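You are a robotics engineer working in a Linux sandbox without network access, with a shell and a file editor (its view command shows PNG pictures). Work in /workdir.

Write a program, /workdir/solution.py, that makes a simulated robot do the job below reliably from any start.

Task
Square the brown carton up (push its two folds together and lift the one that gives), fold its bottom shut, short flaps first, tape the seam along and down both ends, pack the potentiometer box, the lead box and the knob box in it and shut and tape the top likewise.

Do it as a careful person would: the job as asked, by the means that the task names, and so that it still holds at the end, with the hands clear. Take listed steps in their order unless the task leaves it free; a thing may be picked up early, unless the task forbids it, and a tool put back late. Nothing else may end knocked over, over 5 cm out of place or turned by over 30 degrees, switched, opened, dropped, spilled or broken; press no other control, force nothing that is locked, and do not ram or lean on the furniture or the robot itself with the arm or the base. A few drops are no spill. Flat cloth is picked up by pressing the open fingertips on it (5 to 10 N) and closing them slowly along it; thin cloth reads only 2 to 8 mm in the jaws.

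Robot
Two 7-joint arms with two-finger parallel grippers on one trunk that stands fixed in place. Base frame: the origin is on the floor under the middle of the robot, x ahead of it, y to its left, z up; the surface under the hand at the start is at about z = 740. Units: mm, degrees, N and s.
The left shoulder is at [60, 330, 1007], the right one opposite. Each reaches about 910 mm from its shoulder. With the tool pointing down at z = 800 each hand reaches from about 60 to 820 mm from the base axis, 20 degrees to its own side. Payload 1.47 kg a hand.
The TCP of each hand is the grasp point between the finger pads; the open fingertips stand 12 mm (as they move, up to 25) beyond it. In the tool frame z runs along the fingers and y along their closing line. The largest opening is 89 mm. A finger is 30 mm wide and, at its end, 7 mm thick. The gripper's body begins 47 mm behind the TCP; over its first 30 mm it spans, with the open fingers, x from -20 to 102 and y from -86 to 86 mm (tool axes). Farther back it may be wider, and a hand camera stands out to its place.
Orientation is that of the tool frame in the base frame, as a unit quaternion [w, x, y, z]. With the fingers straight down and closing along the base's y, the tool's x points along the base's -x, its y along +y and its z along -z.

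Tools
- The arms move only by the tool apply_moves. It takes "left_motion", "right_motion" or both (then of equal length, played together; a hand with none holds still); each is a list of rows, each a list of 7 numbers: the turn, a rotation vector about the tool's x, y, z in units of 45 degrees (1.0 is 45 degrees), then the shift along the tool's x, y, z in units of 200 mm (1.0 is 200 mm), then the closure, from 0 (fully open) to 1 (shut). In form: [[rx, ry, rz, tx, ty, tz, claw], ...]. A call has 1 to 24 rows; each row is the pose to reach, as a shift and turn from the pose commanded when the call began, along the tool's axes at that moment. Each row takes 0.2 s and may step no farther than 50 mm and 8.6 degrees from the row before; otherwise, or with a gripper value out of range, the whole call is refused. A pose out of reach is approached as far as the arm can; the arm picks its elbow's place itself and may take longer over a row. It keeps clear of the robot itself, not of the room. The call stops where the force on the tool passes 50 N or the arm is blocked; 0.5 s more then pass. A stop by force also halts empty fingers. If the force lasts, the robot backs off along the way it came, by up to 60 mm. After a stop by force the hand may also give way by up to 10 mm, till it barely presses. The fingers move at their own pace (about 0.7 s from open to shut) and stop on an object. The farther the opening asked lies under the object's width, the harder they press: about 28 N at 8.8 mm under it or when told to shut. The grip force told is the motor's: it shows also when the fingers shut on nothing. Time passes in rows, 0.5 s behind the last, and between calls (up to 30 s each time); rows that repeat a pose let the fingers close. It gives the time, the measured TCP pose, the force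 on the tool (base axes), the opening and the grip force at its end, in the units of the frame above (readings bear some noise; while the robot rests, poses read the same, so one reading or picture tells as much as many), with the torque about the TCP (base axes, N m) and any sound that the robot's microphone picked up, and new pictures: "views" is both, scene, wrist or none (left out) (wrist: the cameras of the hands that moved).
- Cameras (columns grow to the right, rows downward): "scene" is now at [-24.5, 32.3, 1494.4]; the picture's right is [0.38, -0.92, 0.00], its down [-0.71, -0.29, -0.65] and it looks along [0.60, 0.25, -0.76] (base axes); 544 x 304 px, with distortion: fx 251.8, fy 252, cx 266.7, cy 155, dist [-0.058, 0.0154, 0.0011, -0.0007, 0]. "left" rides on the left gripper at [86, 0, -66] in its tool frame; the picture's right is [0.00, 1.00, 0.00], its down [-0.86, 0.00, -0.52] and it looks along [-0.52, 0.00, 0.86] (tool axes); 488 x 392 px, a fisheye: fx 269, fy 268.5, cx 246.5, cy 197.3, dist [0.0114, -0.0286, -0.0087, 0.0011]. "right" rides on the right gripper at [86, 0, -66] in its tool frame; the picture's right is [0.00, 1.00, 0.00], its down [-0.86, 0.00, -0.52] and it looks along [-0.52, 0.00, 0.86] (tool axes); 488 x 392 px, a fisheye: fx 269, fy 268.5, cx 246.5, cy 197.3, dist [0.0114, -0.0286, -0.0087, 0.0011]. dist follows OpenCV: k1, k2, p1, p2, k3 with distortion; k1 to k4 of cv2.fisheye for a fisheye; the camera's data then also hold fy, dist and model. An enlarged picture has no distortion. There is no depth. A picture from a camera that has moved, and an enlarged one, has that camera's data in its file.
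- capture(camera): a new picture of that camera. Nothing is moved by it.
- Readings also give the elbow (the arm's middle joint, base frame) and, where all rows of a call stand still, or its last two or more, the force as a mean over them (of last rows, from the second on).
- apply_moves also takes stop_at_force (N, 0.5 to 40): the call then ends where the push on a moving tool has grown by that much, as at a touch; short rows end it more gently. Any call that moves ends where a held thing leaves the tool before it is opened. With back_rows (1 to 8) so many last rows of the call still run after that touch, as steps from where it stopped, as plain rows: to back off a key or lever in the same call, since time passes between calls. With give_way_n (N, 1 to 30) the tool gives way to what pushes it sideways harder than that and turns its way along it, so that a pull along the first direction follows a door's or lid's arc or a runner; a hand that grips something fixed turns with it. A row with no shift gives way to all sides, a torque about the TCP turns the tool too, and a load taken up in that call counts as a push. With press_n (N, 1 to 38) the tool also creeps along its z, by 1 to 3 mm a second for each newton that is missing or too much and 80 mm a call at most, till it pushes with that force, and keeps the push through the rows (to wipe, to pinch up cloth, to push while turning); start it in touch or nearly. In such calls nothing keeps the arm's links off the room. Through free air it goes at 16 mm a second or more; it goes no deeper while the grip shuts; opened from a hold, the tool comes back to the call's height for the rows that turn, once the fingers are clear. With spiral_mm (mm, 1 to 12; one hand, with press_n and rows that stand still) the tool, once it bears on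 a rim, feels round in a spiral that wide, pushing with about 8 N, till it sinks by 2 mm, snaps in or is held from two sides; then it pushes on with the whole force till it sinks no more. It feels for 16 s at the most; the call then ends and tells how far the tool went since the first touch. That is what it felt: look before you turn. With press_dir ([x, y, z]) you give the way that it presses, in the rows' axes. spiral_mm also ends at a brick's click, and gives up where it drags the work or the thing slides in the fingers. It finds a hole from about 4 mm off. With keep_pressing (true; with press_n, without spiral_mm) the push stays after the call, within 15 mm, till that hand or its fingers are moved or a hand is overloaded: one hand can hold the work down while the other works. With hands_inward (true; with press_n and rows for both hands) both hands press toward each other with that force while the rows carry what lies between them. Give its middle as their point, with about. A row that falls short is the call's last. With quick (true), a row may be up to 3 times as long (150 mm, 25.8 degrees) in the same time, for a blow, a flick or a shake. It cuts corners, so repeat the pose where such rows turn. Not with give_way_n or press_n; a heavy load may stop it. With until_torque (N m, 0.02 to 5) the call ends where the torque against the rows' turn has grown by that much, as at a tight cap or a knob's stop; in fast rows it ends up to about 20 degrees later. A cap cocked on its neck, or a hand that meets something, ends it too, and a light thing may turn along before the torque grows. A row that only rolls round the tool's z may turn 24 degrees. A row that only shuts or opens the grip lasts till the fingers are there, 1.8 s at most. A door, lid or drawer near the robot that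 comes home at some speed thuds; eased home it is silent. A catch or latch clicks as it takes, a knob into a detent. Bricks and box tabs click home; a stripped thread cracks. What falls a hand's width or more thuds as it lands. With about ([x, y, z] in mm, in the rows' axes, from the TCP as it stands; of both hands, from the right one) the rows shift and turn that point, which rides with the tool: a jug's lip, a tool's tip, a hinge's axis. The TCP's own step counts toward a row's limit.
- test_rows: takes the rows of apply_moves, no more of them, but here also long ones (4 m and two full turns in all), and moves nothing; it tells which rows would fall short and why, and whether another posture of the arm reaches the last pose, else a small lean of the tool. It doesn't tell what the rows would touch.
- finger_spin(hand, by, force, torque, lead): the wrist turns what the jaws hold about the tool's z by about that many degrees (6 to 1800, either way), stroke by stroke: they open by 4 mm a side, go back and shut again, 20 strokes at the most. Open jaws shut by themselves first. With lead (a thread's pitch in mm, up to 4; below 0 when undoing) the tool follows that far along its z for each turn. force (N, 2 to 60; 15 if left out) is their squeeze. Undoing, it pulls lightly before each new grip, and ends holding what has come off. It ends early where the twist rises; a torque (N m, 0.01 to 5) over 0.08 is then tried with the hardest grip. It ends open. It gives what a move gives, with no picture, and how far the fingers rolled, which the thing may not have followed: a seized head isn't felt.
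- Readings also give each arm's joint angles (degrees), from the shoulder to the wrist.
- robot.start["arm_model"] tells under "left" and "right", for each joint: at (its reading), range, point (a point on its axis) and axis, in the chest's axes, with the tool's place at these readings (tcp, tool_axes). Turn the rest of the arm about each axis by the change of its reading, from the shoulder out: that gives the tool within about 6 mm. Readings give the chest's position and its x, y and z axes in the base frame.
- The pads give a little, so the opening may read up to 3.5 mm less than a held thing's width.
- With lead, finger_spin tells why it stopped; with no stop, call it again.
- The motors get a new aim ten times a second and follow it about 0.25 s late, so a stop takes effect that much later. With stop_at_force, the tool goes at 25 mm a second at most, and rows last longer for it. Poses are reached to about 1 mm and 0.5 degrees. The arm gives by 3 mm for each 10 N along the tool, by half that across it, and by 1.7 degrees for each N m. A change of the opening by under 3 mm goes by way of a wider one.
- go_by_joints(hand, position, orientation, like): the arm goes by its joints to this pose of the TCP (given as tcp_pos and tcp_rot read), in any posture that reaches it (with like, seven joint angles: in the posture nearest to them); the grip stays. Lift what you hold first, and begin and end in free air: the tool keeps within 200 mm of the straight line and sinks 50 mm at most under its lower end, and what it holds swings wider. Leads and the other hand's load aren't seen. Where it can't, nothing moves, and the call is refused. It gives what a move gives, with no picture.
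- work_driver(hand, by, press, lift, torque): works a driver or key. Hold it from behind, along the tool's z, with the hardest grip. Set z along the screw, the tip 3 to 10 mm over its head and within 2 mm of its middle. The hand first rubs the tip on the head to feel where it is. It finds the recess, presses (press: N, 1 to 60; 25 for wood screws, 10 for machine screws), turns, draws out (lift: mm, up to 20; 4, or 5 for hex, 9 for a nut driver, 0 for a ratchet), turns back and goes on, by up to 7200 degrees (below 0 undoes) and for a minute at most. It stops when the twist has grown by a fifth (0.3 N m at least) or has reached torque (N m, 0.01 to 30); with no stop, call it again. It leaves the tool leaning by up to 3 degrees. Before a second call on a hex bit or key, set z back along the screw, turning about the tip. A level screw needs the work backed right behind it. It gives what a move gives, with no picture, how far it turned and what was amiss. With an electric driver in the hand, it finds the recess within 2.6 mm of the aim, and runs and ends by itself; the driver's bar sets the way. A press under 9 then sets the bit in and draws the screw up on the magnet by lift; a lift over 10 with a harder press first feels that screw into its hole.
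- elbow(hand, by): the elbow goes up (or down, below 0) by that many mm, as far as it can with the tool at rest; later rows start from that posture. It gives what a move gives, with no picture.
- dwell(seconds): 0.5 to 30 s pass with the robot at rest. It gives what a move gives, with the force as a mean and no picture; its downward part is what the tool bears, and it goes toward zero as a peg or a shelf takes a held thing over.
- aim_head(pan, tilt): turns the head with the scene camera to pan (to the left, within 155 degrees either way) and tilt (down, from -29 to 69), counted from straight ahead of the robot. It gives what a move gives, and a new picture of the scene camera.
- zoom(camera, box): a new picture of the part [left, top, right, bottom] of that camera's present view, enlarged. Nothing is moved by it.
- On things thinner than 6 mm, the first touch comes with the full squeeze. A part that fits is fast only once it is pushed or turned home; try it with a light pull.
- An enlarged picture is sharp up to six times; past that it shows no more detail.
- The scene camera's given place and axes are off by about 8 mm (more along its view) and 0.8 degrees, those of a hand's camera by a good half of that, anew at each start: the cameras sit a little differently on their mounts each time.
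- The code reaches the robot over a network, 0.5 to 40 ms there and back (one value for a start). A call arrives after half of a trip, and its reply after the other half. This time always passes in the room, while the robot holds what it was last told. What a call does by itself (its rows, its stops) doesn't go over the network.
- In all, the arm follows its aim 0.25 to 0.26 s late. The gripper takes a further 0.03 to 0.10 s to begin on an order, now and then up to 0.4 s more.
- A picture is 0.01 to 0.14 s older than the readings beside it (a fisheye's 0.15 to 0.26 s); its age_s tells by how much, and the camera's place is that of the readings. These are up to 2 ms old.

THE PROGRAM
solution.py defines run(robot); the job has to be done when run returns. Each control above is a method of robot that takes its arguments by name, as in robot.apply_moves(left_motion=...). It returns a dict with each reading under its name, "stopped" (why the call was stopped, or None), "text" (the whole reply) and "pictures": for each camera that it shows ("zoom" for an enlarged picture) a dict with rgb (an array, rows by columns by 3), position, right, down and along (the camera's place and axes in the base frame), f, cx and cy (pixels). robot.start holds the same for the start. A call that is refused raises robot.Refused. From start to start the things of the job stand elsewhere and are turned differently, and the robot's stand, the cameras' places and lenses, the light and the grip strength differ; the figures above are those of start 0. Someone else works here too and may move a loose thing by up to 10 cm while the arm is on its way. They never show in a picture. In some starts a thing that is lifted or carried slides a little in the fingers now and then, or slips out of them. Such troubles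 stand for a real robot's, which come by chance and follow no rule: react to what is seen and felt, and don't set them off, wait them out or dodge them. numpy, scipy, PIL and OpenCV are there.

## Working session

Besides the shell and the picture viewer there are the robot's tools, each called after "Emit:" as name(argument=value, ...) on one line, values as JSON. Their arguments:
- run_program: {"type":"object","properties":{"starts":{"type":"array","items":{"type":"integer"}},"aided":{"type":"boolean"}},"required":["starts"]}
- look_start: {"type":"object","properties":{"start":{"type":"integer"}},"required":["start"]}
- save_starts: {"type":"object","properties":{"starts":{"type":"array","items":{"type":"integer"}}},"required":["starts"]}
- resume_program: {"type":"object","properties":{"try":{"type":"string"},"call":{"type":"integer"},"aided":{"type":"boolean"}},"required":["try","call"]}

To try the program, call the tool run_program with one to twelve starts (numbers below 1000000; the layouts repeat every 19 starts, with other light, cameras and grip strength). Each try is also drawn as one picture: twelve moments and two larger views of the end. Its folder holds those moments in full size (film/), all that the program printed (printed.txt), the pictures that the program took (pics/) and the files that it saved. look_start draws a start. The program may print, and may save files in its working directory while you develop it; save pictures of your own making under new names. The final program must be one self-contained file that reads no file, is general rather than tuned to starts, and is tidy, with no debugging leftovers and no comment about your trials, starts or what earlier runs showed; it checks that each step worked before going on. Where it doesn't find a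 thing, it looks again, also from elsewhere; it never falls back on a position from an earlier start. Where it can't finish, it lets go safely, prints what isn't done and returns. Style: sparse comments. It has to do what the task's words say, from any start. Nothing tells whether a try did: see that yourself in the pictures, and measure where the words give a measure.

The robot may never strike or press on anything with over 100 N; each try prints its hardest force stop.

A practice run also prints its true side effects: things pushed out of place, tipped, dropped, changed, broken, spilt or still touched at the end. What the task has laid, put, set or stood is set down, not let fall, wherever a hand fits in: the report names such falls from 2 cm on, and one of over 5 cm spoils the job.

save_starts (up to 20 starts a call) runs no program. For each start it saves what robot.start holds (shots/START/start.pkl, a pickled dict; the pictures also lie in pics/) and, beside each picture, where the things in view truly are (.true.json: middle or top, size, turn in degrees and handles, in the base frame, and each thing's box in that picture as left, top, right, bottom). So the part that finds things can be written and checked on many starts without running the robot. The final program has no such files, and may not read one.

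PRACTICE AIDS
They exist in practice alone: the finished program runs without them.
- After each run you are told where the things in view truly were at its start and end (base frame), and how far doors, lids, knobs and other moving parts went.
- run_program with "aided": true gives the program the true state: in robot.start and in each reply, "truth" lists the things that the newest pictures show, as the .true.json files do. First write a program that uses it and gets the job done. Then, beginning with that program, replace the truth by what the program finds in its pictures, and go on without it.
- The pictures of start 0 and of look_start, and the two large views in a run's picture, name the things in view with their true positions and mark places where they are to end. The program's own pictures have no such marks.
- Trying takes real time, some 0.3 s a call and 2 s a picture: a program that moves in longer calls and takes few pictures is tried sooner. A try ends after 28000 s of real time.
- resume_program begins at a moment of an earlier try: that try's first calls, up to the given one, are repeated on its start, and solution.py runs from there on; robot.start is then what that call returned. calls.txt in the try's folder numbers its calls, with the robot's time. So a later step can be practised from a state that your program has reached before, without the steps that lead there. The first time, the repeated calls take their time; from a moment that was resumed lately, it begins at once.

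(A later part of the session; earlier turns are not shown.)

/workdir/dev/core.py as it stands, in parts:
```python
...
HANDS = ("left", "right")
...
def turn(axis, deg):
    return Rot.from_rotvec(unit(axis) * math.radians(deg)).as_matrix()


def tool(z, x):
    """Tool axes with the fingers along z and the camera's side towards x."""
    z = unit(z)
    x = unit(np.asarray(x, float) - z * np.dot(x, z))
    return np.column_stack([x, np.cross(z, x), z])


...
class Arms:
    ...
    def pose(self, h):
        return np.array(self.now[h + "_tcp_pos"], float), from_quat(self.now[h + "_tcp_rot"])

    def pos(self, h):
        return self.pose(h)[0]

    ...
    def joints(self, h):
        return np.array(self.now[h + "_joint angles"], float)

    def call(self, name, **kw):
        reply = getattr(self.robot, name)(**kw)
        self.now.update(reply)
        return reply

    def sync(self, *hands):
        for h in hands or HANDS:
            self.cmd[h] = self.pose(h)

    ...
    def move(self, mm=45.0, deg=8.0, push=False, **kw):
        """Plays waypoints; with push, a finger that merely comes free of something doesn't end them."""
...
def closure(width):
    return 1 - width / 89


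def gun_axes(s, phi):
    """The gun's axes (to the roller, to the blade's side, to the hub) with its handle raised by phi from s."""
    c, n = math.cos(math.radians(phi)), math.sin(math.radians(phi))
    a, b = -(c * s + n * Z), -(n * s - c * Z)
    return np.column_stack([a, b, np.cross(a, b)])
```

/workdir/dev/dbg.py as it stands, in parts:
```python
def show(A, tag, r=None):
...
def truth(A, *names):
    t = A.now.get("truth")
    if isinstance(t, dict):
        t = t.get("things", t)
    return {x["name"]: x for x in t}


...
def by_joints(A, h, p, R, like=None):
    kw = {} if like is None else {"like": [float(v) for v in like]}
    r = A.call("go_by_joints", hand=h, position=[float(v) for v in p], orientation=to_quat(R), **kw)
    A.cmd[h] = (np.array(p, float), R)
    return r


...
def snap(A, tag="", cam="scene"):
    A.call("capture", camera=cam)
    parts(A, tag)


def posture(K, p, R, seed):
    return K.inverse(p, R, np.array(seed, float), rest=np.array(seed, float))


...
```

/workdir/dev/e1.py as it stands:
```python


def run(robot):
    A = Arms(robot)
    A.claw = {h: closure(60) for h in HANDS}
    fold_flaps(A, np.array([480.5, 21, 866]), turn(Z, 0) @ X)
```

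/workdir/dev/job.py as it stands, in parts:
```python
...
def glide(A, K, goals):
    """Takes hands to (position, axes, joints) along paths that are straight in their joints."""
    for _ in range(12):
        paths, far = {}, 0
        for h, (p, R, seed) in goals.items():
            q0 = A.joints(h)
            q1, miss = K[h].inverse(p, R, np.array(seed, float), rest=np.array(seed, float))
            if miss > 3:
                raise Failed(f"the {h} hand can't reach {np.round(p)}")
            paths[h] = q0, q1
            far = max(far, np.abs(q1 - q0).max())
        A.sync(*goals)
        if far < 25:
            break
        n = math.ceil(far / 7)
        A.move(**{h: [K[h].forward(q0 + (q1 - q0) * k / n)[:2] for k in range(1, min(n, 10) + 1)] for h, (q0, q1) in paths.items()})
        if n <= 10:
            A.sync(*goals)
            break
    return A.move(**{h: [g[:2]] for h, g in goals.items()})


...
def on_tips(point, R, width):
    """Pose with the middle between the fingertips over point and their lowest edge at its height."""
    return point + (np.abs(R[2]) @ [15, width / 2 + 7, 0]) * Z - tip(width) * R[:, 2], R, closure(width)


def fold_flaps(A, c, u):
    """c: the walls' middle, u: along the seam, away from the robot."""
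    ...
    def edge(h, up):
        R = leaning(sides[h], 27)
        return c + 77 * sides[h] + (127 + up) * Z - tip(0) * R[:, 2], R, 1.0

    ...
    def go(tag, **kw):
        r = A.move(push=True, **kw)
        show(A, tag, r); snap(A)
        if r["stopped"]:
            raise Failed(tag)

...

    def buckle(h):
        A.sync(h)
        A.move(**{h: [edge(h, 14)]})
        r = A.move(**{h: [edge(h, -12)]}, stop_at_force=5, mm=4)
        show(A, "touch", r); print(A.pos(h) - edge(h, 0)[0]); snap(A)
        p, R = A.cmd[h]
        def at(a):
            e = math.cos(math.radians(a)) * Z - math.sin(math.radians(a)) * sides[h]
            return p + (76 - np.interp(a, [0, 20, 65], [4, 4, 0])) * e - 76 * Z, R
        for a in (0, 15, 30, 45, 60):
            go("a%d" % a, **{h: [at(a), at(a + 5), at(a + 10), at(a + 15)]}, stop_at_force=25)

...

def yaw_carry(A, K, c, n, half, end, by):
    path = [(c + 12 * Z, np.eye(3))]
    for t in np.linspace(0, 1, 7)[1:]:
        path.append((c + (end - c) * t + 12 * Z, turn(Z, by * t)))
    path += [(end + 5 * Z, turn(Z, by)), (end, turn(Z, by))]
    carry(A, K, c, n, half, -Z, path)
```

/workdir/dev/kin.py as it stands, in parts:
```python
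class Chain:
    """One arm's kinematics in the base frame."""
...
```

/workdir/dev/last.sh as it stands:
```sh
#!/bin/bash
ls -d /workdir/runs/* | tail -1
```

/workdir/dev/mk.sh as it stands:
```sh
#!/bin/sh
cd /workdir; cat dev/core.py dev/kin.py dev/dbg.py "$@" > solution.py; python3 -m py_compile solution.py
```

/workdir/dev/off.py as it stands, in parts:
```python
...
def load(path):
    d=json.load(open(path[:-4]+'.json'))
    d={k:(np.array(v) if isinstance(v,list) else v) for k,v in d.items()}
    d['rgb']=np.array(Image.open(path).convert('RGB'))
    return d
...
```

```bash
cd /workdir; head -c 3500 $(dev/last.sh)/printed.txt
```

```text
short t=124.5 | l p=[547.1, 23.1, 915.6] e=[-3.0, -3.2, 1.7]/0.2 F=[-0.4, -0.3, 3.9] w=0.0 | r p=[408.3, 15.0, 917.8] e=[-2.6, -0.7, 3.9]/0.2 F=[2.5, 0.0, 2.8] w=0.0
 Bbf=0 Btf=2 bw=90 fbf=0 ftf=-0 lbf=126 ltf=1 rbf=118 rtf=-0 rw=90 carton [473.0, 98.0, 866.0] yaw -179.0 tilt 90 z [816.0, 917.0]
up t=126.4 | l p=[477.8, 47.0, 1025.3] e=[-2.7, -1.0, -1.8]/0.2 F=[-0.6, -0.6, -0.4] w=89.1 | r p=[475.3, -68.9, 1065.4] e=[-5.2, -1.4, -0.2]/0.4 F=[-0.2, 0.2, 0.3] w=0.0
 Bbf=0 Btf=1 bw=92 fbf=0 ftf=-0 lbf=65 ltf=1 lw=88 rbf=60 rtf=-0 rw=88 carton [475.0, 99.0, 866.0] yaw -179.0 tilt 90 z [816.0, 917.0]
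hold t=128.7 | l p=[481.5, 48.0, 916.4] e=[1.0, -0.0, 3.3]/0.2 F=[1.0, 0.1, 3.5] w=89.2 | r p=[481.5, -66.4, 1041.5] e=[1.0, 1.1, 0.9]/0.4 F=[0.0, 0.2, -0.4] w=0.0
 Bbf=0 Btf=1 bw=92 fbf=0 ftf=1 lbf=105 ltf=1 rbf=92 rtf=-0 rw=88 carton [468.0, 101.0, 866.0] yaw -179.0 tilt 90 z [816.0, 917.0]
touch t=131.4 | l p=[481.5, 48.1, 916.9] e=[1.0, 0.1, 3.8]/0.3 F=[0.8, 0.3, 2.8] w=89.2 | r p=[480.2, -67.3, 1012.9] e=[0.0, 0.0, 0.0]/0.0 F=[-0.8, -0.1, 0.0] w=0.0 STOP stopped in row 7 (right hand): the force on the tool changed by as much as was asked; the commanded pose now lies on the row's line, as far along as the tool got
[-0.3         0.23101649 -2.7308941 ]
 Bbf=1 Btf=1 bw=92 fbf=0 ftf=1 lbf=104 ltf=1 rbf=92 rtf=-0 rw=88 carton [468.0, 101.0, 866.0] yaw -179.0 tilt 90 z [816.0, 917.0]
a0 t=132.9 | l p=[481.6, 49.0, 917.1] e=[1.1, 1.0, 4.0]/0.3 F=[1.0, 2.6, 2.8] w=89.2 | r p=[482.3, -50.5, 1011.0] e=[2.1, -1.8, 4.6]/0.3 F=[-0.7, -2.7, 6.0] w=0.0
 Bbf=13 Btf=-0 bw=91 fbf=0 ftf=2 lbf=104 ltf=1 rbf=92 rtf=-0 rw=89 carton [468.0, 103.0, 866.0] yaw -179.0 tilt 90 z [816.0, 917.0]
a15 t=134.3 | l p=[481.6, 49.0, 917.1] e=[1.1, 1.0, 4.0]/0.3 F=[0.2, 2.0, 2.1] w=89.2 | r p=[482.2, -32.0, 1005.0] e=[2.0, -1.1, 5.0]/0.2 F=[-1.3, -2.5, 6.7] w=0.0
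 Bbf=27 Btf=-0 bw=91 fbf=0 ftf=2 lbf=104 ltf=1 rbf=92 rtf=-0 rw=89 carton [467.0, 103.0, 866.0] yaw -179.0 tilt 90 z [816.0, 917.0]
a30 t=135.8 | l p=[481.6, 48.9, 917.2] e=[1.1, 0.9, 4.1]/0.3 F=[0.9, 1.5, 2.4] w=89.2 | r p=[482.5, -15.5, 993.6] e=[2.3, -0.7, 4.2]/0.3 F=[-2.6, -0.9, 5.5] w=0.0
 Bbf=42 Btf=-0 bw=91 fbf=0 ftf=2 lbf=104 ltf=1 rbf=92 rtf=-0 rw=89 carton [468.0, 103.0, 866.0] yaw -179.0 tilt 90 z [816.0, 917.0]
a45 t=137.4 | l p=[481.6, 48.7, 917.2] e=[1.1, 0.7, 4.1]/0.3 F=[1.2, 1.2, 2.4] w=89.2 | r p=[482.8, -2.6, 978.2] e=[2.6, -0.7, 3.5]/0.2 F=[-1.7, -0.9, 3.9] w=0.0
 Bbf=58 Btf=-0 bw=91 fbf=0 ftf=2 lbf=104 ltf=1 rbf=92 rtf=-0 rw=89 carton [467.0, 103.0, 866.0] yaw -179.0 tilt 90 z [816.0, 917.0]
a60 t=138.9 | l p=[481.8, 48.0, 917.3] e=[1.3, -0.0, 4.2]/0.3 F=[0.9, 0.2, 3.6] w=89.2 | r p=[482.5, 4.8, 961.7] e=[2.3, -1.3, 5.1]/0.3 F=[-0.4, 1.3, 5.6] w=0.0
 Bbf=75 Btf=0 bw=91 fbf=0 ftf=1 lbf=104 ltf=1 rbf=92 rtf=-0 rw=89 carton [467.0, 102.0, 866.0] yaw -179.0 tilt 90 z [816.0, 917.0]
 Bbf=77 Btf=7 bw=91 fbf=0 ftf=0 lbf=89 ltf=1 lw=89 rbf=89 rtf=-0 rw=89 carton [467.0, 87.0, 873.0] yaw -178.0 tilt 93 z [823.0, 924.0]
touch t=143.2 | l p=[482.3, 109.3, 1000.8] e=[1.8, -0.2, -2.8]/0.2 F=[-0.6, 0.8, -1.1] w=0.0 | r p=[482.6, -20.8, 958.7] e=[2.1, 0.5, 4.7]/0.3 F=[-0.6, 1.5, 7.0] w=0.0
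[  1.8         -0.23101649 -14.8308941 ]
 Bbf=77 Btf=7 bw=91 fbf=0 ftf=0 lbf=89 ltf=1 lw=89 rbf=89 rtf=-0 rw=89 carton [467.0, 87.0, 873.0] yaw -178.0 tilt 93 z [823.0, 924.0]
a0 t=144.7 | l p=[483.2, 93.7, 995.0] e=[2.7, 2.8, -2.2]/0.2 F=[-0.1, 4.1, 1.6] w=0.0 | r p=[482.7, -23.6, 957.7] e=[2.2, -2.3, 3.7]/0.4 F=[-1.8, -3.3, 
```

```bash
cd /workdir
cat dev/e2.py | head -80; sed -n '/^def run/,$p' runs/017_start17/solution.py; cat dev/plan.py; python3 -c "
import pickle;s=pickle.load(open('shots/17/start.pkl','rb'));print(s['arm_model']['right']['range'])"
```

```text
def run(robot):
    A = Arms(robot)
    K = {h: Chain(robot.start, h) for h in HANDS}
    for h in HANDS:
        print(h, A.joints(h), K[h].forward(A.joints(h))[2].round().tolist(), A.now[h + "_elbow"])
    A.claw = {h: closure(60) for h in HANDS}
    for h in HANDS:
        p, R = A.pose(h)
    A.move(left=[(A.pos("left") + 20 * X,), (A.pos("left") + 20 * X + 160 * Z,)], push=True)
    p, R = cam_pose(np.array([0., 0, 1200]), [-1, -0.1, 0.1], 620, -Z)
    for z in ([-1, -0.2, -0.6], [-1, -0.2, -0.2]):
        try:
            A.move(left=[(np.array([480., 150, 1100]), tool(z, [0, 0, -1]))], views="wrist")
        except Failed as e:
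            print(e)
def run(robot):
    A = Arms(robot)
    K = {h: Chain(robot.start, h) for h in HANDS}
    A.call("aim_head", pan=0, tilt=52)
    g = truth(A)["red tape gun"]; G = np.array(g["centre"]); Rg = turn(Z, g["yaw"])
    roller = G + Rg @ np.array([141.8, -51.5, 0])
    tR = tool(X - Z, X)
    tp = np.array([-55 - 141.8, 34.5, 0]) - 6 * tR[:, 2]
    def hand(p, R):
        return p + R @ tp, R @ tR
    p, R = hand(roller, Rg)
    q, e = posture(K["right"], p + 120 * Z, R, [-16, 27, 0, 160, -20, -50, 0]); print(q.round(), e)
    by_joints(A, "right", p + 120 * Z, R, q); print(A.joints("right"))
    r = A.move(right=[(p + 40 * Z, R, closure(60)), (p,)], mm=15); show(A, "down", r); print(extra(r))
    r = A.move(right=[(p, R, 1)] * 2, views="both"); show(A, "grip", r); print(A.now["right_gripper_force"], extra(r)); gun_in_hand(A)
    for z in (5, 15, 30, 50, 70, 90, 110, 130, 160):
        r = A.move(right=[(p + z * Z,)], mm=15, views="wrist"); print(z, A.width("right"), A.now["right_gripper_force"], A.force("right"), A.now["right_wrist_torque"], extra(r)); gun_in_hand(A)
    A.call("dwell", seconds=10); A.call("capture", camera="right"); gun_in_hand(A)
exec(open('/workdir/dev/off.py').read())
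st=pickle.load(open('/workdir/shots/17/start.pkl','rb'))
KK={h:Chain(st,h) for h in HANDS}
def follow(h,q,ways,n=12,g=0.02):
    K=KK[h]; q=np.array(q,float); rest=q.copy(); out=[]; worst=0
    for w in ways:
        p0,R0,_,_=K.forward(q)
        p1=w[0]; R1=w[1] if len(w)>1 else R0
        v=rotvec(R0.T@R1)
        for t in np.linspace(0,1,n+1)[1:]:
            p=p0+(p1-p0)*t; R=R0@Rot.from_rotvec(v*t,degrees=True).as_matrix()
            for it in range(3):
                pp,RR,pts,ax=K.forward(q)
                e=np.r_[(p-pp)/300,np.radians(rotvec(R@RR.T))]
                J=np.r_[np.cross(ax,pp-pts).T/300,ax.T]
                G=J.T@np.linalg.inv(J@J.T+1e-4*np.eye(6))
                dq=G@e
                if it==0: dq+=(np.eye(7)-G@J)@np.radians(rest-q)*g
                q=np.clip(q+np.degrees(dq),K.lo,K.hi)
            pp,RR,_,_=K.forward(q)
            worst=max(worst,np.linalg.norm(p-pp)+5*np.linalg.norm(rotvec(R@RR.T)))
        out.append(q.copy())
    return np.array(out),worst
def links(h,q):
    p,R,pts,ax=KK[h].forward(q)
    z=R[:,2]; top=p-247*z
    return [(pts[0]-267*Z,pts[0],65),(pts[0],pts[2],62),(pts[2],pts[3],58),(pts[3],pts[4],58),(pts[4],top,52),(top,p-60*z,50),(p-60*z,p+10*z,25),(p+R@[92,0,-83],p+R@[40,0,-150],20)]
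def segd(a,b,c,d):
    t=np.linspace(0,1,9)[:,None]
    A=a+(b-a)*t; B=c+(d-c)*t
    return np.linalg.norm(A[:,None]-B[None],axis=2).min()
def gap(L1,L2): return min(segd(a,b,c,d)-r-s for a,b,r in L1 for c,d,s in L2)
[[-175.0, 175.0], [-116.0, 118.0], [-175.0, 175.0], [-3.0, 181.0], [-175.0, 175.0], [-95.0, 178.0], [-175.0, 175.0]]
```

```bash
cd /workdir; grep -n -A14 "^def gun_in_hand" runs/017_start17/solution.py; cut -c1-260 runs/017_start17/printed.txt | tail -12; python3 -c "
import json
T=json.load(open('shots/17/pics/000_scene.true.json'))
T=T if isinstance(T,list) else T.get('things',T)
for t in T:
    if 'gun' in t['name'] or t['name'] in('brown carton','brown carton inside','lead box'): print(t)"
```

```text
281:def gun_in_hand(A, h="right"):
282-    g = truth(A).get("red tape gun")
283-    if not g:
284-        return print("gun unseen")
285-    p, R = A.pose(h)
286-    c, k = R.T @ (np.array(g["centre"]) - p), R.T @ (np.array(g["handles"][0]) - p)
287-    print("gun in tool: centre", c.round(1), "handle", k.round(1), "angle %.1f" % math.degrees(math.atan2((c - k)[0], (c - k)[2])), "tilt", g["tilt"])
288-
289-
290-def run(robot):
291-    A = Arms(robot)
292-    K = {h: Chain(robot.start, h) for h in HANDS}
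293-    A.call("aim_head", pan=0, tilt=52)
294-    g = truth(A)["red tape gun"]; G = np.array(g["centre"]); Rg = turn(Z, g["yaw"])
295-    roller = G + Rg @ np.array([141.8, -51.5, 0])
gun in tool: centre [ 38.4 -17.3  45.6] handle [-27.3  -0.3 -20.8] angle 44.7 tilt 0
70 22.1 27.4 [ 0.4 -0.5 -3.6] [-0.13, 0.35, 0.0] []
gun in tool: centre [ 38.8 -17.6  45.2] handle [-27.4  -0.6 -20.6] angle 45.2 tilt 0
90 22.1 28.4 [-0.3 -0.2 -4.4] [-0.16, 0.36, 0.0] []
gun in tool: centre [ 38.2 -17.7  45.7] handle [-27.3  -0.8 -20.9] angle 44.5 tilt 0
110 22.1 28.2 [ 0.1  0.3 -3.2] [-0.13, 0.31, -0.02] []
gun in tool: centre [ 38.4 -17.2  45.5] handle [-27.1  -0.2 -21.1] angle 44.6 tilt 0
130 22.1 27.8 [-0.9  0.3 -4.5] [-0.14, 0.35, 0.0] []
gun in tool: centre [ 39.  -16.8  45. ] handle [-27.2   0.1 -20.9] angle 45.1 tilt 0
160 22.1 28.0 [ 0.5  0.4 -4.2] [-0.13, 0.33, 0.01] []
gun in tool: centre [ 38.5 -17.   46. ] handle [-27.5   0.1 -20. ] angle 45.0 tilt 0
gun in tool: centre [ 38.5 -16.9  46. ] handle [-27.4   0.1 -20.1] angle 45.0 tilt 0
{'name': 'brown carton', 'centre': [468.0, 87.0, 742.0], 'size': [220.0, 101.0, 4.0], 'yaw': -90.0, 'tilt': 0, 'foot_top_z': [740.0, 743.0]}
{'name': 'brown carton inside', 'top': [423.0, 87.0, 818.0], 'size': [208.0, 138.0], 'yaw': -90.0}
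{'name': 'lead box', 'centre': [492.0, 354.0, 760.0], 'size': [115.0, 52.0, 40.0], 'yaw': 102.0, 'tilt': 0, 'foot_top_z': [740.0, 780.0], 'box': [207, 137, 236, 152]}
{'name': 'red tape gun', 'centre': [497.0, -324.0, 769.0], 'size': [307.0, 125.0, 58.0], 'yaw': 10.0, 'tilt': 0, 'foot_top_z': [740.0, 798.0], 'handles': [[408.0, -357.0, 769.0]], 'box': [362, 140, 402, 212]}
```

```bash
cd /workdir; python3 - <<'E'
s=open('/workdir/dev/job.py').read()
i=s.index('''    def buckle(h)'''); j=s.index('def yaw_carry')
s=s[:i]+'''    def buckle(h, meanwhile):
        A.sync(h)
        A.move(**{h: [edge(h, 14)]})
        r = A.move(**{h: [edge(h, -12)]}, stop_at_force=5, mm=4)
        show(A, "touch", r); print(A.pos(h) - edge(h, 0)[0]); snap(A)
        p, R = A.cmd[h]
        def at(a, press):
            e = math.cos(math.radians(a)) * Z - math.sin(math.radians(a)) * sides[h]
            return p + (76 - press) * e - 76 * Z, R
        go("in", **{h: [at(a, np.interp(a, [0, 20, 65], [5, 5, 0])) for a in range(0, 66, 5)]}, stop_at_force=25)
        meanwhile()
        go("in2", **{h: [at(a, 0) for a in (70, 75, 80, 85, 90, 90, 90)]}, stop_at_force=25)
        go("out", **{h: [at(a, 0) for a in (80, 70, 60, 50, 40)] + [(at(40, -30)[0] + 30 * Z,)]})

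    buckle("right", lambda: A.move(left=[on_tips(hold + 105 * Z, R, 89), edge("left", 30)], push=True))
    A.move(right=[(A.cmd["right"][0] - 150 * v + 30 * Z,)])
    buckle("left", lambda: None)


GRIP = tool(X - Z, X)
GRIP = np.array([-55 - 141.8, 34.5, 0]) - 6 * GRIP[:, 2], GRIP


def gun_hand(roller, axes):
    return roller + axes @ GRIP[0], axes @ GRIP[1]


def gun_in_hand(A, h="right"):
    g = truth(A).get("red tape gun")
    if not g:
        return print("gun unseen")
    p, R = A.pose(h)
    c, k = R.T @ (np.array(g["centre"]) - p), R.T @ (np.array(g["handles"][0]) - p)
    print("gun in tool: centre", c.round(1), "handle", k.round(1), "angle %.1f" % math.degrees(math.atan2((c - k)[0], (c - k)[2])), "tilt", g["tilt"])


def true_box(A):
    T = truth(A)
    a, b = (np.array(T[n]["centre"]) for n in ("brown carton", "brown carton back wall"))
    u = turn(Z, T["brown carton"]["yaw"]) @ X
    return (a + b) / 2, u * np.sign(u[0])


def pick_gun(A, K, G, yaw):
    Rg = turn(Z, yaw)
    p, R = gun_hand(G + Rg @ np.array([141.8, -51.5, 0]), Rg)
    q, e = posture(K["right"], p + 120 * Z, R, [-16, 27, 0, 160, -20, -50, 0]); print(q.round(), e)
    by_joints(A, "right", p + 120 * Z, R, q); print(A.joints("right"))
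    A.move(right=[(p + 40 * Z, R, closure(60))]); A.sync("right")
    r = A.move(right=[(p, R)], mm=15); show(A, "down", r)
    r = A.move(right=[(p, R, 1)] * 2); show(A, "grip", r)
    r = A.move(right=[(p + 30 * Z,)], mm=10)
    r = A.move(right=[(p + 220 * Z,)], mm=25); show(A, "lift", r)
    p, R = np.array([450, -300, 1080.]), tool(-Z, X)
    q, e = posture(K["right"], p, R, [0, 0, 0, 120, 0, 60, 0]); print(q.round(), e)
    by_joints(A, "right", p, R, q); print(A.joints("right")); A.call("capture", camera="right"); gun_in_hand(A)
    A.move(right=[(p + 50 * X, tool(-Z, -Y))]); print(A.joints("right"))


def hold_flaps(A, c, u):
    v = np.cross(Z, u)
    R = tool(-Z + math.tan(math.radians(35)) * u, u)
    def at(a, press=0.0):
        r, a = 54, math.radians(a)
        return on_tips(c - 60 * u + (51 + r * math.cos(a) + 2 - press) * Z, R, 2 * (77 - r * math.sin(a)))
    p, _, w = at(47)
    A.move(left=[(p + 80 * Z, R, w), (p + 25 * Z,)]); A.sync("left")
    r = A.move(left=[(p + 12 * Z, R)] + [at(a) for a in (47, 52, 58, 65, 75, 90)] + [at(90, 5)] * 3, mm=8, stop_at_force=25, push=True)
    show(A, "held", r); snap(A); print(A.joints("left"))


'''+s[j:]
open('/workdir/dev/job.py','w').write(s)
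open('/workdir/dev/e1.py','w').write('''

def run(robot):
    A = Arms(robot)
    K = {h: Chain(robot.start, h) for h in HANDS}
    A.claw = {h: closure(60) for h in HANDS}
    fold_flaps(A, np.array([480.5, 21, 866]), turn(Z, 0) @ X)
    c, u = true_box(A); print(c, u)
    pick_gun(A, K, np.array([497., -324, 769]), 10)
    hold_flaps(A, c, u)
    snap(A); c, u = true_box(A); print(c, u)
    r = A.move(right=[gun_hand(c + 170 * u + 120 * Z, gun_axes(-u, 88))]); A.sync("right")
    r = A.move(right=[gun_hand(c + 140 * u - 5 * Z, gun_axes(-u, 88))], views="both", stop_at_force=10); show(A, "ready", r); print(A.joints("right"))
    gun_in_hand(A)
''')
E
dev/mk.sh dev/job.py dev/e1.py
```

```text
(no output)
```

Emit:
resume_program(try="026_start17", call=80, aided=true)

```text
start 17: the program crashed; ended at 164 s after 34 calls; force stops 0; side effects: tape gun is still touched; picture: runs/029_start17/film.png
truly, at the start (base frame, mm): brown carton middle [468.0, 87.0, 742.0], turned -90.0 degrees; potentiometer box middle [353.0, 400.0, 760.0], turned 176.0 degrees; brown carton inside top [423.0, 87.0, 818.0], turned -90.0 degrees; lead box middle [492.0, 354.0, 760.0], turned 102.0 degrees; knob box middle [649.0, 271.0, 760.0], turned 50.0 degrees; brown carton back wall middle [468.0, -62.0, 751.0], turned to 178.0 degrees (shut 90.0, open 0.0); brown carton back bottom flap middle [379.0, -62.0, 751.0], turned to 0.0 degrees (shut 90.0, open 0.0); brown carton back top flap middle [557.0, -62.0, 751.0], turned to 0.0 degrees (shut 90.0, open 0.0); brown carton left wall middle [468.0, 123.0, 748.0], turned to 2.0 degrees (shut 90.0, open 0.0); brown carton front bottom flap middle [379.0, 87.0, 742.0], turned to 0.0 degrees (shut 90.0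, open 0.0); brown carton front top flap middle [557.0, 87.0, 742.0], turned to 0.0 degrees (shut 90.0, open 0.0); brown carton left bottom flap middle [383.0, 123.0, 748.0], turned to 0.0 degrees (shut 90.0, open 0.0); brown carton left top flap middle [553.0, 123.0, 748.0], turned to 0.0 degrees (shut 90.0, open 0.0); red tape gun middle [497.0, -324.0, 769.0], turned 10.0 degrees; carton leaflet middle [847.0, 13.0, 873.0], turned -90.0 degrees
truly, at the end (base frame, mm): brown carton middle [467.0, 99.0, 866.0], turned -179.0 degrees; potentiometer box middle [353.0, 400.0, 760.0], turned 176.0 degrees; brown carton inside top [469.0, 22.0, 911.0], turned -179.0 degrees; lead box middle [492.0, 354.0, 760.0], turned 102.0 degrees; knob box middle [654.0, 277.0, 760.0], turned 47.0 degrees; red tape gun middle [496.0, -320.0, 989.0], turned 10.0 degrees; brown carton front bottom flap middle [468.0, 72.0, 945.0], turned to 44.0 degrees (shut 90.0, open 0.0); brown carton back bottom flap middle [470.0, -29.0, 945.0], turned to 43.2 degrees (shut 90.0, open 0.0); brown carton left bottom flap middle [542.0, 23.0, 916.0], turned to 86.4 degrees (shut 90.0, open 0.0); brown carton right bottom flap middle [395.0, 20.0, 916.0], turned to 86.4 degrees (shut 90.0, open 0.0); brown carton back wall middle [470.0, -55.0, 866.0], turned to 90.1 degrees (shut 90.0, open 0.0); brown carton left wall middle [580.0, 24.0, 866.0], turned to 89.9 degrees (shut 90.0, open 0.0); brown carton right wall middle [357.0, 20.0, 866.0], turned to 89.9 degrees (shut 90.0, open 0.0); brown carton front top flap middle [467.0, 99.0, 778.0], turned to -0.6 degrees (shut 90.0, open 0.0); brown carton left top flap middle [580.0, 24.0, 782.0], turned to 1.0 degrees (shut 90.0, open 0.0);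 brown carton back top flap middle [470.0, -54.0, 778.0], turned to 1.2 degrees (shut 90.0, open 0.0)
truly, parts that move: brown carton back wall turns from 90 (shut) to 0 (open) degrees: 178 at the start, 90.1 to 178 on the way, 90.1 at the end; brown carton back bottom flap turns from 90 (shut) to 0 (open) degrees: 0 at the start, 0 to 90.3 on the way, 43.2 at the end; brown carton back top flap turns from 90 (shut) to 0 (open) degrees: 0 at the start, -1 to 1.5 on the way, 1.2 at the end; brown carton left wall turns from 90 (shut) to 0 (open) degrees: 2 at the start, 2 to 89.9 on the way, 89.9 at the end; brown carton front bottom flap turns from 90 (shut) to 0 (open) degrees: 0 at the start, 0 to 90.3 on the way, 44 at the end; brown carton front top flap turns from 90 (shut) to 0 (open) degrees: 0 at the start, -0.9 to 2.6 on the way, -0.6 at the end; brown carton left bottom flap turns from 90 (shut) to 0 (open) degrees: 0 at the start, 0 to 126 on the way, 86.4 at the end; brown carton left top flap turns from 90 (shut) to 0 (open) degrees: 0 at the start, 0 to 1 on the way, 1 at the end
tf=1 bw=90 fbf=62 ftf=-1 lbf=88 ltf=1 rbf=88 rtf=-0 rw=90 carton [468.0, 99.0, 866.0] yaw -179.0 tilt 90 z [816.0, 917.0]
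in2 t=151.8 | l p=[479.8, 33.2, 946.6] e=[0.9, -0.4, 5.3]/0.3 F=[-0.5, 0.5, 9.3] w=0.0 | r p=[481.6, -148.0, 1078.4] e=[1.1, 1.0, -0.2]/0.0 F=[-0.7, -1.0, -0.1] w=0.0
 Bbf=43 Btf=2 bw=90 fbf=90 ftf=-1 lbf=90 ltf=1 rbf=90 rtf=-0 rw=90 carton [467.0, 98.0, 866.0] yaw -179.0 tilt 90 z [816.0, 917.0]
out t=153.7 | l p=[478.9, 42.4, 1052.7] e=[0.0, 0.9, 0.2]/0.2 F=[0.7, -0.6, 0.1] w=0.0 | r p=[481.9, -148.0, 1078.3] e=[1.4, 1.0, -0.3]/0.0 F=[1.8, -0.3, -0.5] w=0.0
 Bbf=43 Btf=1 bw=90 fbf=44 ftf=-1 lbf=86 ltf=1 lw=90 rbf=86 rtf=-0 rw=90 carton [467.0, 99.0, 866.0] yaw -179.0 tilt 90 z [816.0, 917.0]
[468.5  22.  866. ] [ 0.9998477   0.01745241 -0.        ]
[-17. -13. -12. 170. -62. -28.  27.] 0.36591791220133973
[-16.1 -12.9 -12.8 169.6 -61.2 -27.5  26.7]
down t=158.6 | l p=[478.5, 42.3, 1052.6] e=[-0.4, 0.8, 0.1]/0.2 F=[0.1, 0.0, -0.5] w=0.0 | r p=[442.6, -350.4, 773.4] e=[1.0, 0.6, 0.2]/0.4 F=[-0.1, -0.3, -0.7] w=59.8
grip t=159.9 | l p=[478.6, 42.2, 1052.7] e=[-0.3, 0.7, 0.2]/0.2 F=[-0.2, -1.2, -0.2] w=0.0 | r p=[442.3, -350.4, 773.4] e=[0.7, 0.6, 0.2]/0.3 F=[-0.5, -1.7, 3.7] w=22.1
lift t=164.0 | l p=[479.0, 42.2, 1052.5] e=[0.1, 0.7, -0.0]/0.2 F=[-0.2, 0.3, -0.2] w=0.0 | r p=[441.8, -347.3, 992.9] e=[0.2, 3.7, -0.3]/0.1 F=[-1.1, 0.0, -4.6] w=22.1
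[  2. -17.   2. 116.   1.  81.   4.] 0.021019730298478267
Traceback (most recent call last):
  File "solution.py", line 483, in run
    pick_gun(A, K, np.array([497., -324, 769]), 10)
    ~~~~~~~~^^^^^^^^^^^^^^^^^^^^^^^^^^^^^^^^^^^^^^^
  File "solution.py", line 453, in pick_gun
    by_joints(A, "right", p, R, q); print(A.joints("right")); A.call("capture", camera="right"); gun_in_hand(A)
    ~~~~~~~~~^^^^^^^^^^^^^^^^^^^^^
  File "solution.py", line 243, in by_joints
    r = A.call("go_by_joints", hand=h, position=[float(v) for v in p], orientation=to_quat(R), **kw)
  File "solution.py", line 68, in call
    reply = getattr(self.robot, name)(**kw)
Refused: it found no way there; nothing moved
```

```bash
cd /workdir; cut -c1-330 $(dev/last.sh)/printed.txt | head -24
```

```text
short t=124.6 | l p=[549.3, 23.8, 916.1] e=[-0.8, -2.5, 2.2]/0.3 F=[-0.3, 0.0, 4.2] w=0.0 | r p=[408.9, 15.5, 918.8] e=[-2.0, -0.2, 4.9]/0.5 F=[2.5, -0.1, 2.9] w=0.0
 Bbf=0 Btf=1 bw=91 fbf=0 ftf=-1 lbf=126 ltf=1 rbf=117 rtf=-0 rw=89 carton [475.0, 98.0, 866.0] yaw -180.0 tilt 90 z [816.0, 917.0]
up t=126.7 | l p=[479.1, 46.5, 1025.1] e=[-1.4, -1.5, -2.0]/0.5 F=[-0.5, -1.0, -0.1] w=89.1 | r p=[475.4, -69.7, 1066.2] e=[-5.1, -2.2, 0.6]/0.3 F=[-0.2, 0.0, 0.6] w=0.0
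 Bbf=0 Btf=1 bw=92 fbf=0 ftf=-0 lbf=65 ltf=1 lw=88 rbf=60 rtf=-0 rw=88 carton [477.0, 98.0, 866.0] yaw -180.0 tilt 90 z [816.0, 917.0]
hold t=129.1 | l p=[482.1, 48.2, 916.6] e=[1.6, 0.2, 3.5]/0.3 F=[0.9, -0.7, 3.5] w=89.2 | r p=[480.6, -66.4, 1041.6] e=[0.1, 1.1, 1.0]/0.3 F=[0.0, 0.2, -0.4] w=0.0
 Bbf=0 Btf=1 bw=92 fbf=0 ftf=0 lbf=104 ltf=1 rbf=92 rtf=-0 rw=88 carton [468.0, 100.0, 866.0] yaw -179.0 tilt 90 z [816.0, 917.0]
touch t=131.7 | l p=[482.2, 48.7, 917.2] e=[1.7, 0.7, 4.1]/0.3 F=[1.1, 0.1, 2.5] w=89.2 | r p=[480.5, -67.1, 1013.4] e=[0.0, 0.0, 0.0]/0.0 F=[0.2, -0.8, 0.0] w=0.0 STOP stopped in row 7 (right hand): the force on the tool changed by as much as was asked; the commanded pose now lies on the row's line, as far along as the tool got
[ 0.          0.43101649 -2.2308941 ]
 Bbf=1 Btf=0 bw=92 fbf=0 ftf=1 lbf=104 ltf=1 rbf=92 rtf=-0 rw=88 carton [468.0, 101.0, 866.0] yaw -179.0 tilt 90 z [816.0, 917.0]
in t=135.7 | l p=[482.3, 49.1, 917.6] e=[1.8, 1.1, 4.5]/0.3 F=[-0.3, 0.4, 2.3] w=89.2 | r p=[481.6, 1.2, 972.6] e=[1.1, -0.6, 3.1]/0.4 F=[-0.8, -1.9, 4.7] w=0.0
 Bbf=63 Btf=-0 bw=92 fbf=0 ftf=2 lbf=103 ltf=1 rbf=92 rtf=-0 rw=88 carton [468.0, 102.0, 866.0] yaw -179.0 tilt 90 z [816.0, 917.0]
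in2 t=139.7 | l p=[483.7, 109.1, 1049.3] e=[3.2, -0.4, 3.7]/0.2 F=[-0.1, -0.1, -0.4] w=0.0 | r p=[481.7, 9.6, 946.6] e=[1.2, 0.7, 9.2]/0.5 F=[-2.9, -2.5, 11.8] w=0.0
 Bbf=90 Btf=-1 bw=91 fbf=0 ftf=3 lbf=90 ltf=1 lw=89 rbf=90 rtf=-0 rw=89 carton [468.0, 104.0, 866.0] yaw -179.0 tilt 90 z [816.0, 917.0]
out t=141.6 | l p=[484.0, 109.2, 1049.1] e=[3.5, -0.3, 3.5]/0.2 F=[1.1, 1.5, 0.3] w=0.0 | r p=[480.6, 1.7, 1047.4] e=[0.1, 0.7, -1.2]/0.2 F=[0.1, -0.5, 0.4] w=0.0
 Bbf=45 Btf=-0 bw=92 fbf=0 ftf=2 lbf=85 ltf=1 lw=88 rbf=88 rtf=-0 rw=88 carton [467.0, 103.0, 866.0] yaw -179.0 tilt 90 z [816.0, 917.0]
touch t=145.5 | l p=[478.9, 109.6, 1017.3] e=[0.0, 0.0, 0.0]/0.0 F=[-0.5, 0.5, 0.0] w=0.0 | r p=[481.8, -148.0, 1078.3] e=[1.3, 1.0, -0.3]/0.0 F=[-0.5, -0.8, -0.4] w=0.0 STOP stopped in row 6 (left hand): the force on the tool changed by as much as was asked; the commanded pose now lies on the row's line, as far along as the too
[-1.6         0.06898351  1.6691059 ]
 Bbf=44 Btf=0 bw=92 fbf=0 ftf=1 lbf=85 ltf=1 lw=88 rbf=88 rtf=-0 rw=88 carton [467.0, 102.0, 866.0] yaw -179.0 tilt 90 z [816.0, 917.0]
in t=149.5 | l p=[480.3, 42.4, 977.3] e=[1.4, 1.7, 3.9]/0.4 F=[1.7, 1.2, 5.6] w=0.0 | r p=[481.7, -148.0, 1078.3] e=[1.2, 1.0, -0.3]/0.0 F=[0.7, -1.1, -0.2] w=0.0
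 Bbf=43 Btf=1 bw=90 fbf=62 ftf=-1 lbf=88 ltf=1 rbf=88 rtf=-0 rw=90 carton [468.0, 99.0, 866.0] yaw -179.0 tilt 90 z [816.0, 917.0]
in2 t=151.8 | l p=[479.8, 33.2, 946.6] e=[0.9, -0.4, 5.3]/0.3 F=[-0.5, 0.5, 9.3] w=0.0 | r p=[481.6, -148.0, 1078.4] e=[1.1, 1.0, -0.2]/0.0 F=[-0.7, -1.0, -0.1] w=0.0
 Bbf=43 Btf=2 bw=90 fbf=90 ftf=-1 lbf=90 ltf=1 rbf=90 rtf=-0 rw=90 carton [467.0, 98.0, 866.0] yaw -179.0 tilt 90 z [816.0, 917.0]
out t=153.7 | l p=[478.9, 42.4, 1052.7] e=[0.0, 0.9, 0.2]/0.2 F=[0.7, -0.6, 0.1] w=0.0 | r p=[481.9, -148.0, 1078.3] e=[1.4, 1.0, -0.3]/0.0 F=[1.8, -0.3, -0.5] w=0.0
 Bbf=43 Btf=1 bw=90 fbf=44 ftf=-1 lbf=86 ltf=1 lw=90 rbf=86 rtf=-0 rw=90 carton [467.0, 99.0, 866.0] yaw -179.0 tilt 90 z [816.0, 917.0]
```

```bash
cd /workdir
tail -3 runs/029_start17/calls.txt
python3 - <<'E'
s=open('/workdir/dev/job.py').read()
i=s.index('''    p, R = np.array([450, -300, 1080.])'''); j=s.index('def hold_flaps')
s=s[:i]+'''

def upend_gun(A, K):
    p, R = np.array([450, -300, 1080.]), tool(-Z, X)
    glide(A, K, {"right": (p, R, [0, 0, 0, 120, 0, 60, 0])}); print(A.joints("right")); A.call("capture", camera="right"); gun_in_hand(A)
    A.move(right=[(p + 50 * X, tool(-Z, -Y))]); print(A.joints("right"))


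'''+s[j:]
s=s.replace('''        if n <= 10:
''','''        print("glide", [A.joints(h).round() for h in goals])
        if n <= 10:
''')
open('/workdir/dev/job.py','w').write(s)
open('/workdir/dev/e1.py','w').write('''

def run(robot):
    A = Arms(robot)
    K = {h: Chain(robot.start, h) for h in HANDS}
    snap(A); c, u = true_box(A); print(c, u)
    upend_gun(A, K)
    hold_flaps(A, c, u)
    snap(A); c, u = true_box(A); print(c, u)
    r = A.move(right=[gun_hand(c + 170 * u + 120 * Z, gun_axes(-u, 88))]); A.sync("right")
    r = A.move(right=[gun_hand(c + 140 * u - 5 * Z, gun_axes(-u, 88))], views="both", stop_at_force=10); show(A, "ready", r); print(A.joints("right"))
    gun_in_hand(A)
''')
E
dev/mk.sh dev/job.py dev/e1.py
```

```text
111 159.9 s apply_moves
112 161.2 s apply_moves
113 164.0 s apply_moves
```

Emit:
resume_program(try="029_start17", call=113, aided=true)

```text
start 17: the program crashed; ended at 173 s after 4 calls; force stops 0; side effects: tape gun is still touched; picture: runs/030_start17/film.png
truly, at the start (base frame, mm): brown carton middle [468.0, 87.0, 742.0], turned -90.0 degrees; potentiometer box middle [353.0, 400.0, 760.0], turned 176.0 degrees; brown carton inside top [423.0, 87.0, 818.0], turned -90.0 degrees; lead box middle [492.0, 354.0, 760.0], turned 102.0 degrees; knob box middle [649.0, 271.0, 760.0], turned 50.0 degrees; brown carton back wall middle [468.0, -62.0, 751.0], turned to 178.0 degrees (shut 90.0, open 0.0); brown carton back bottom flap middle [379.0, -62.0, 751.0], turned to 0.0 degrees (shut 90.0, open 0.0); brown carton back top flap middle [557.0, -62.0, 751.0], turned to 0.0 degrees (shut 90.0, open 0.0); brown carton left wall middle [468.0, 123.0, 748.0], turned to 2.0 degrees (shut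 90.0, open 0.0); brown carton front bottom flap middle [379.0, 87.0, 742.0], turned to 0.0 degrees (shut 90.0, open 0.0); brown carton front top flap middle [557.0, 87.0, 742.0], turned to 0.0 degrees (shut 90.0, open 0.0); brown carton left bottom flap middle [383.0, 123.0, 748.0], turned to 0.0 degrees (shut 90.0, open 0.0); brown carton left top flap middle [553.0, 123.0, 748.0], turned to 0.0 degrees (shut 90.0, open 0.0); red tape gun middle [497.0, -324.0, 769.0], turned 10.0 degrees; carton leaflet middle [847.0, 13.0, 873.0], turned -90.0 degrees
truly, at the end (base frame, mm): brown carton middle [467.0, 99.0, 866.0], turned -179.0 degrees; potentiometer box middle [353.0, 400.0, 760.0], turned 176.0 degrees; brown carton inside top [469.0, 22.0, 911.0], turned -179.0 degrees; lead box middle [492.0, 354.0, 760.0], turned 102.0 degrees; knob box middle [654.0, 277.0, 760.0], turned 47.0 degrees; red tape gun middle [431.0, -461.0, 1699.0], turned -91.0 degrees; brown carton front bottom flap middle [468.0, 72.0, 945.0], turned to 44.0 degrees (shut 90.0, open 0.0); brown carton back bottom flap middle [470.0, -29.0, 945.0], turned to 43.2 degrees (shut 90.0, open 0.0); brown carton left bottom flap middle [542.0, 23.0, 916.0], turned to 86.4 degrees (shut 90.0, open 0.0); brown carton right bottom flap middle [395.0, 20.0, 916.0], turned to 86.4 degrees (shut 90.0, open 0.0); brown carton left wall middle [580.0, 24.0, 866.0], turned to 89.9 degrees (shut 90.0, open 0.0); brown carton right wall middle [357.0, 20.0, 866.0], turned to 89.9 degrees (shut 90.0, open 0.0); brown carton front top flap middle [467.0, 99.0, 778.0], turned to -0.6 degrees (shut 90.0, open 0.0); brown carton left top flap middle [580.0, 24.0, 782.0], turned to 1.0 degrees (shut 90.0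, open 0.0); brown carton right top flap middle [357.0, 20.0, 782.0], turned to -0.0 degrees (shut 90.0, open 0.0); carton leaflet middle [847.0, 13.0, 873.0], turned -90.0 degrees
truly, parts that move: brown carton back wall turns from 90 (shut) to 0 (open) degrees: 178 at the start, 90.1 to 178 on the way, 90.1 at the end; brown carton back bottom flap turns from 90 (shut) to 0 (open) degrees: 0 at the start, 0 to 90.3 on the way, 43.2 at the end; brown carton back top flap turns from 90 (shut) to 0 (open) degrees: 0 at the start, -1 to 1.5 on the way, 1.2 at the end; brown carton left wall turns from 90 (shut) to 0 (open) degrees: 2 at the start, 2 to 89.9 on the way, 89.9 at the end; brown carton front bottom flap turns from 90 (shut) to 0 (open) degrees: 0 at the start, 0 to 90.3 on the way, 44 at the end; brown carton front top flap turns from 90 (shut) to 0 (open) degrees: 0 at the start, -0.9 to 2.6 on the way, -0.6 at the end; brown carton left bottom flap turns from 90 (shut) to 0 (open) degrees: 0 at the start, 0 to 126 on the way, 86.4 at the end; brown carton left top flap turns from 90 (shut) to 0 (open) degrees: 0 at the start, 0 to 1 on the way, 1 at the end
 Bbf=43 Btf=1 bw=90 fbf=44 ftf=-1 lbf=86 ltf=1 lw=90 rbf=86 rw=90 carton [467.0, 99.0, 866.0] yaw -179.0 tilt 90 z [816.0, 917.0]
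[468.5  22.  866. ] [ 0.9998477   0.01745241 -0.        ]
glide [array([-112.,  -50.,   61.,  104., -121.,  -45.,  139.])]
glide [array([-120.,  -56.,   37.,   82., -111.,  -45.,  162.])]
Traceback (most recent call last):
  File "solution.py", line 484, in run
    upend_gun(A, K)
    ~~~~~~~~~^^^^^^
  File "solution.py", line 456, in upend_gun
    glide(A, K, {"right": (p, R, [0, 0, 0, 120, 0, 60, 0])}); print(A.joints("right")); A.call("capture", camera="right"); gun_in_hand(A)
    ~~~~~^^^^^^^^^^^^^^^^^^^^^^^^^^^^^^^^^^^^^^^^^^^^^^^^^^^
  File "solution.py", line 309, in glide
    A.move(**{h: [K[h].forward(q0 + (q1 - q0) * k / n)[:2] for k in range(1, min(n, 10) + 1)] for h, (q0, q1) in paths.items()})
    ~~~~~~^^^^^^^^^^^^^^^^^^^^^^^^^^^^^^^^^^^^^^^^^^^^^^^^^^^^^^^^^^^^^^^^^^^^^^^^^^^^^^^^^^^^^^^^^^^^^^^^^^^^^^^^^^^^^^^^^^^^^^
  File "solution.py", line 114, in move
    raise Failed(re.search(r".*out of reach.*", reply["text"]).group(0))
<run_path>.Failed: right hand out of reach, approached as far as the arm can: row 11 (row 11: joint 7 at its end (1 is at the shoulder); short by 18.0 mm and 4.0 degrees)
```

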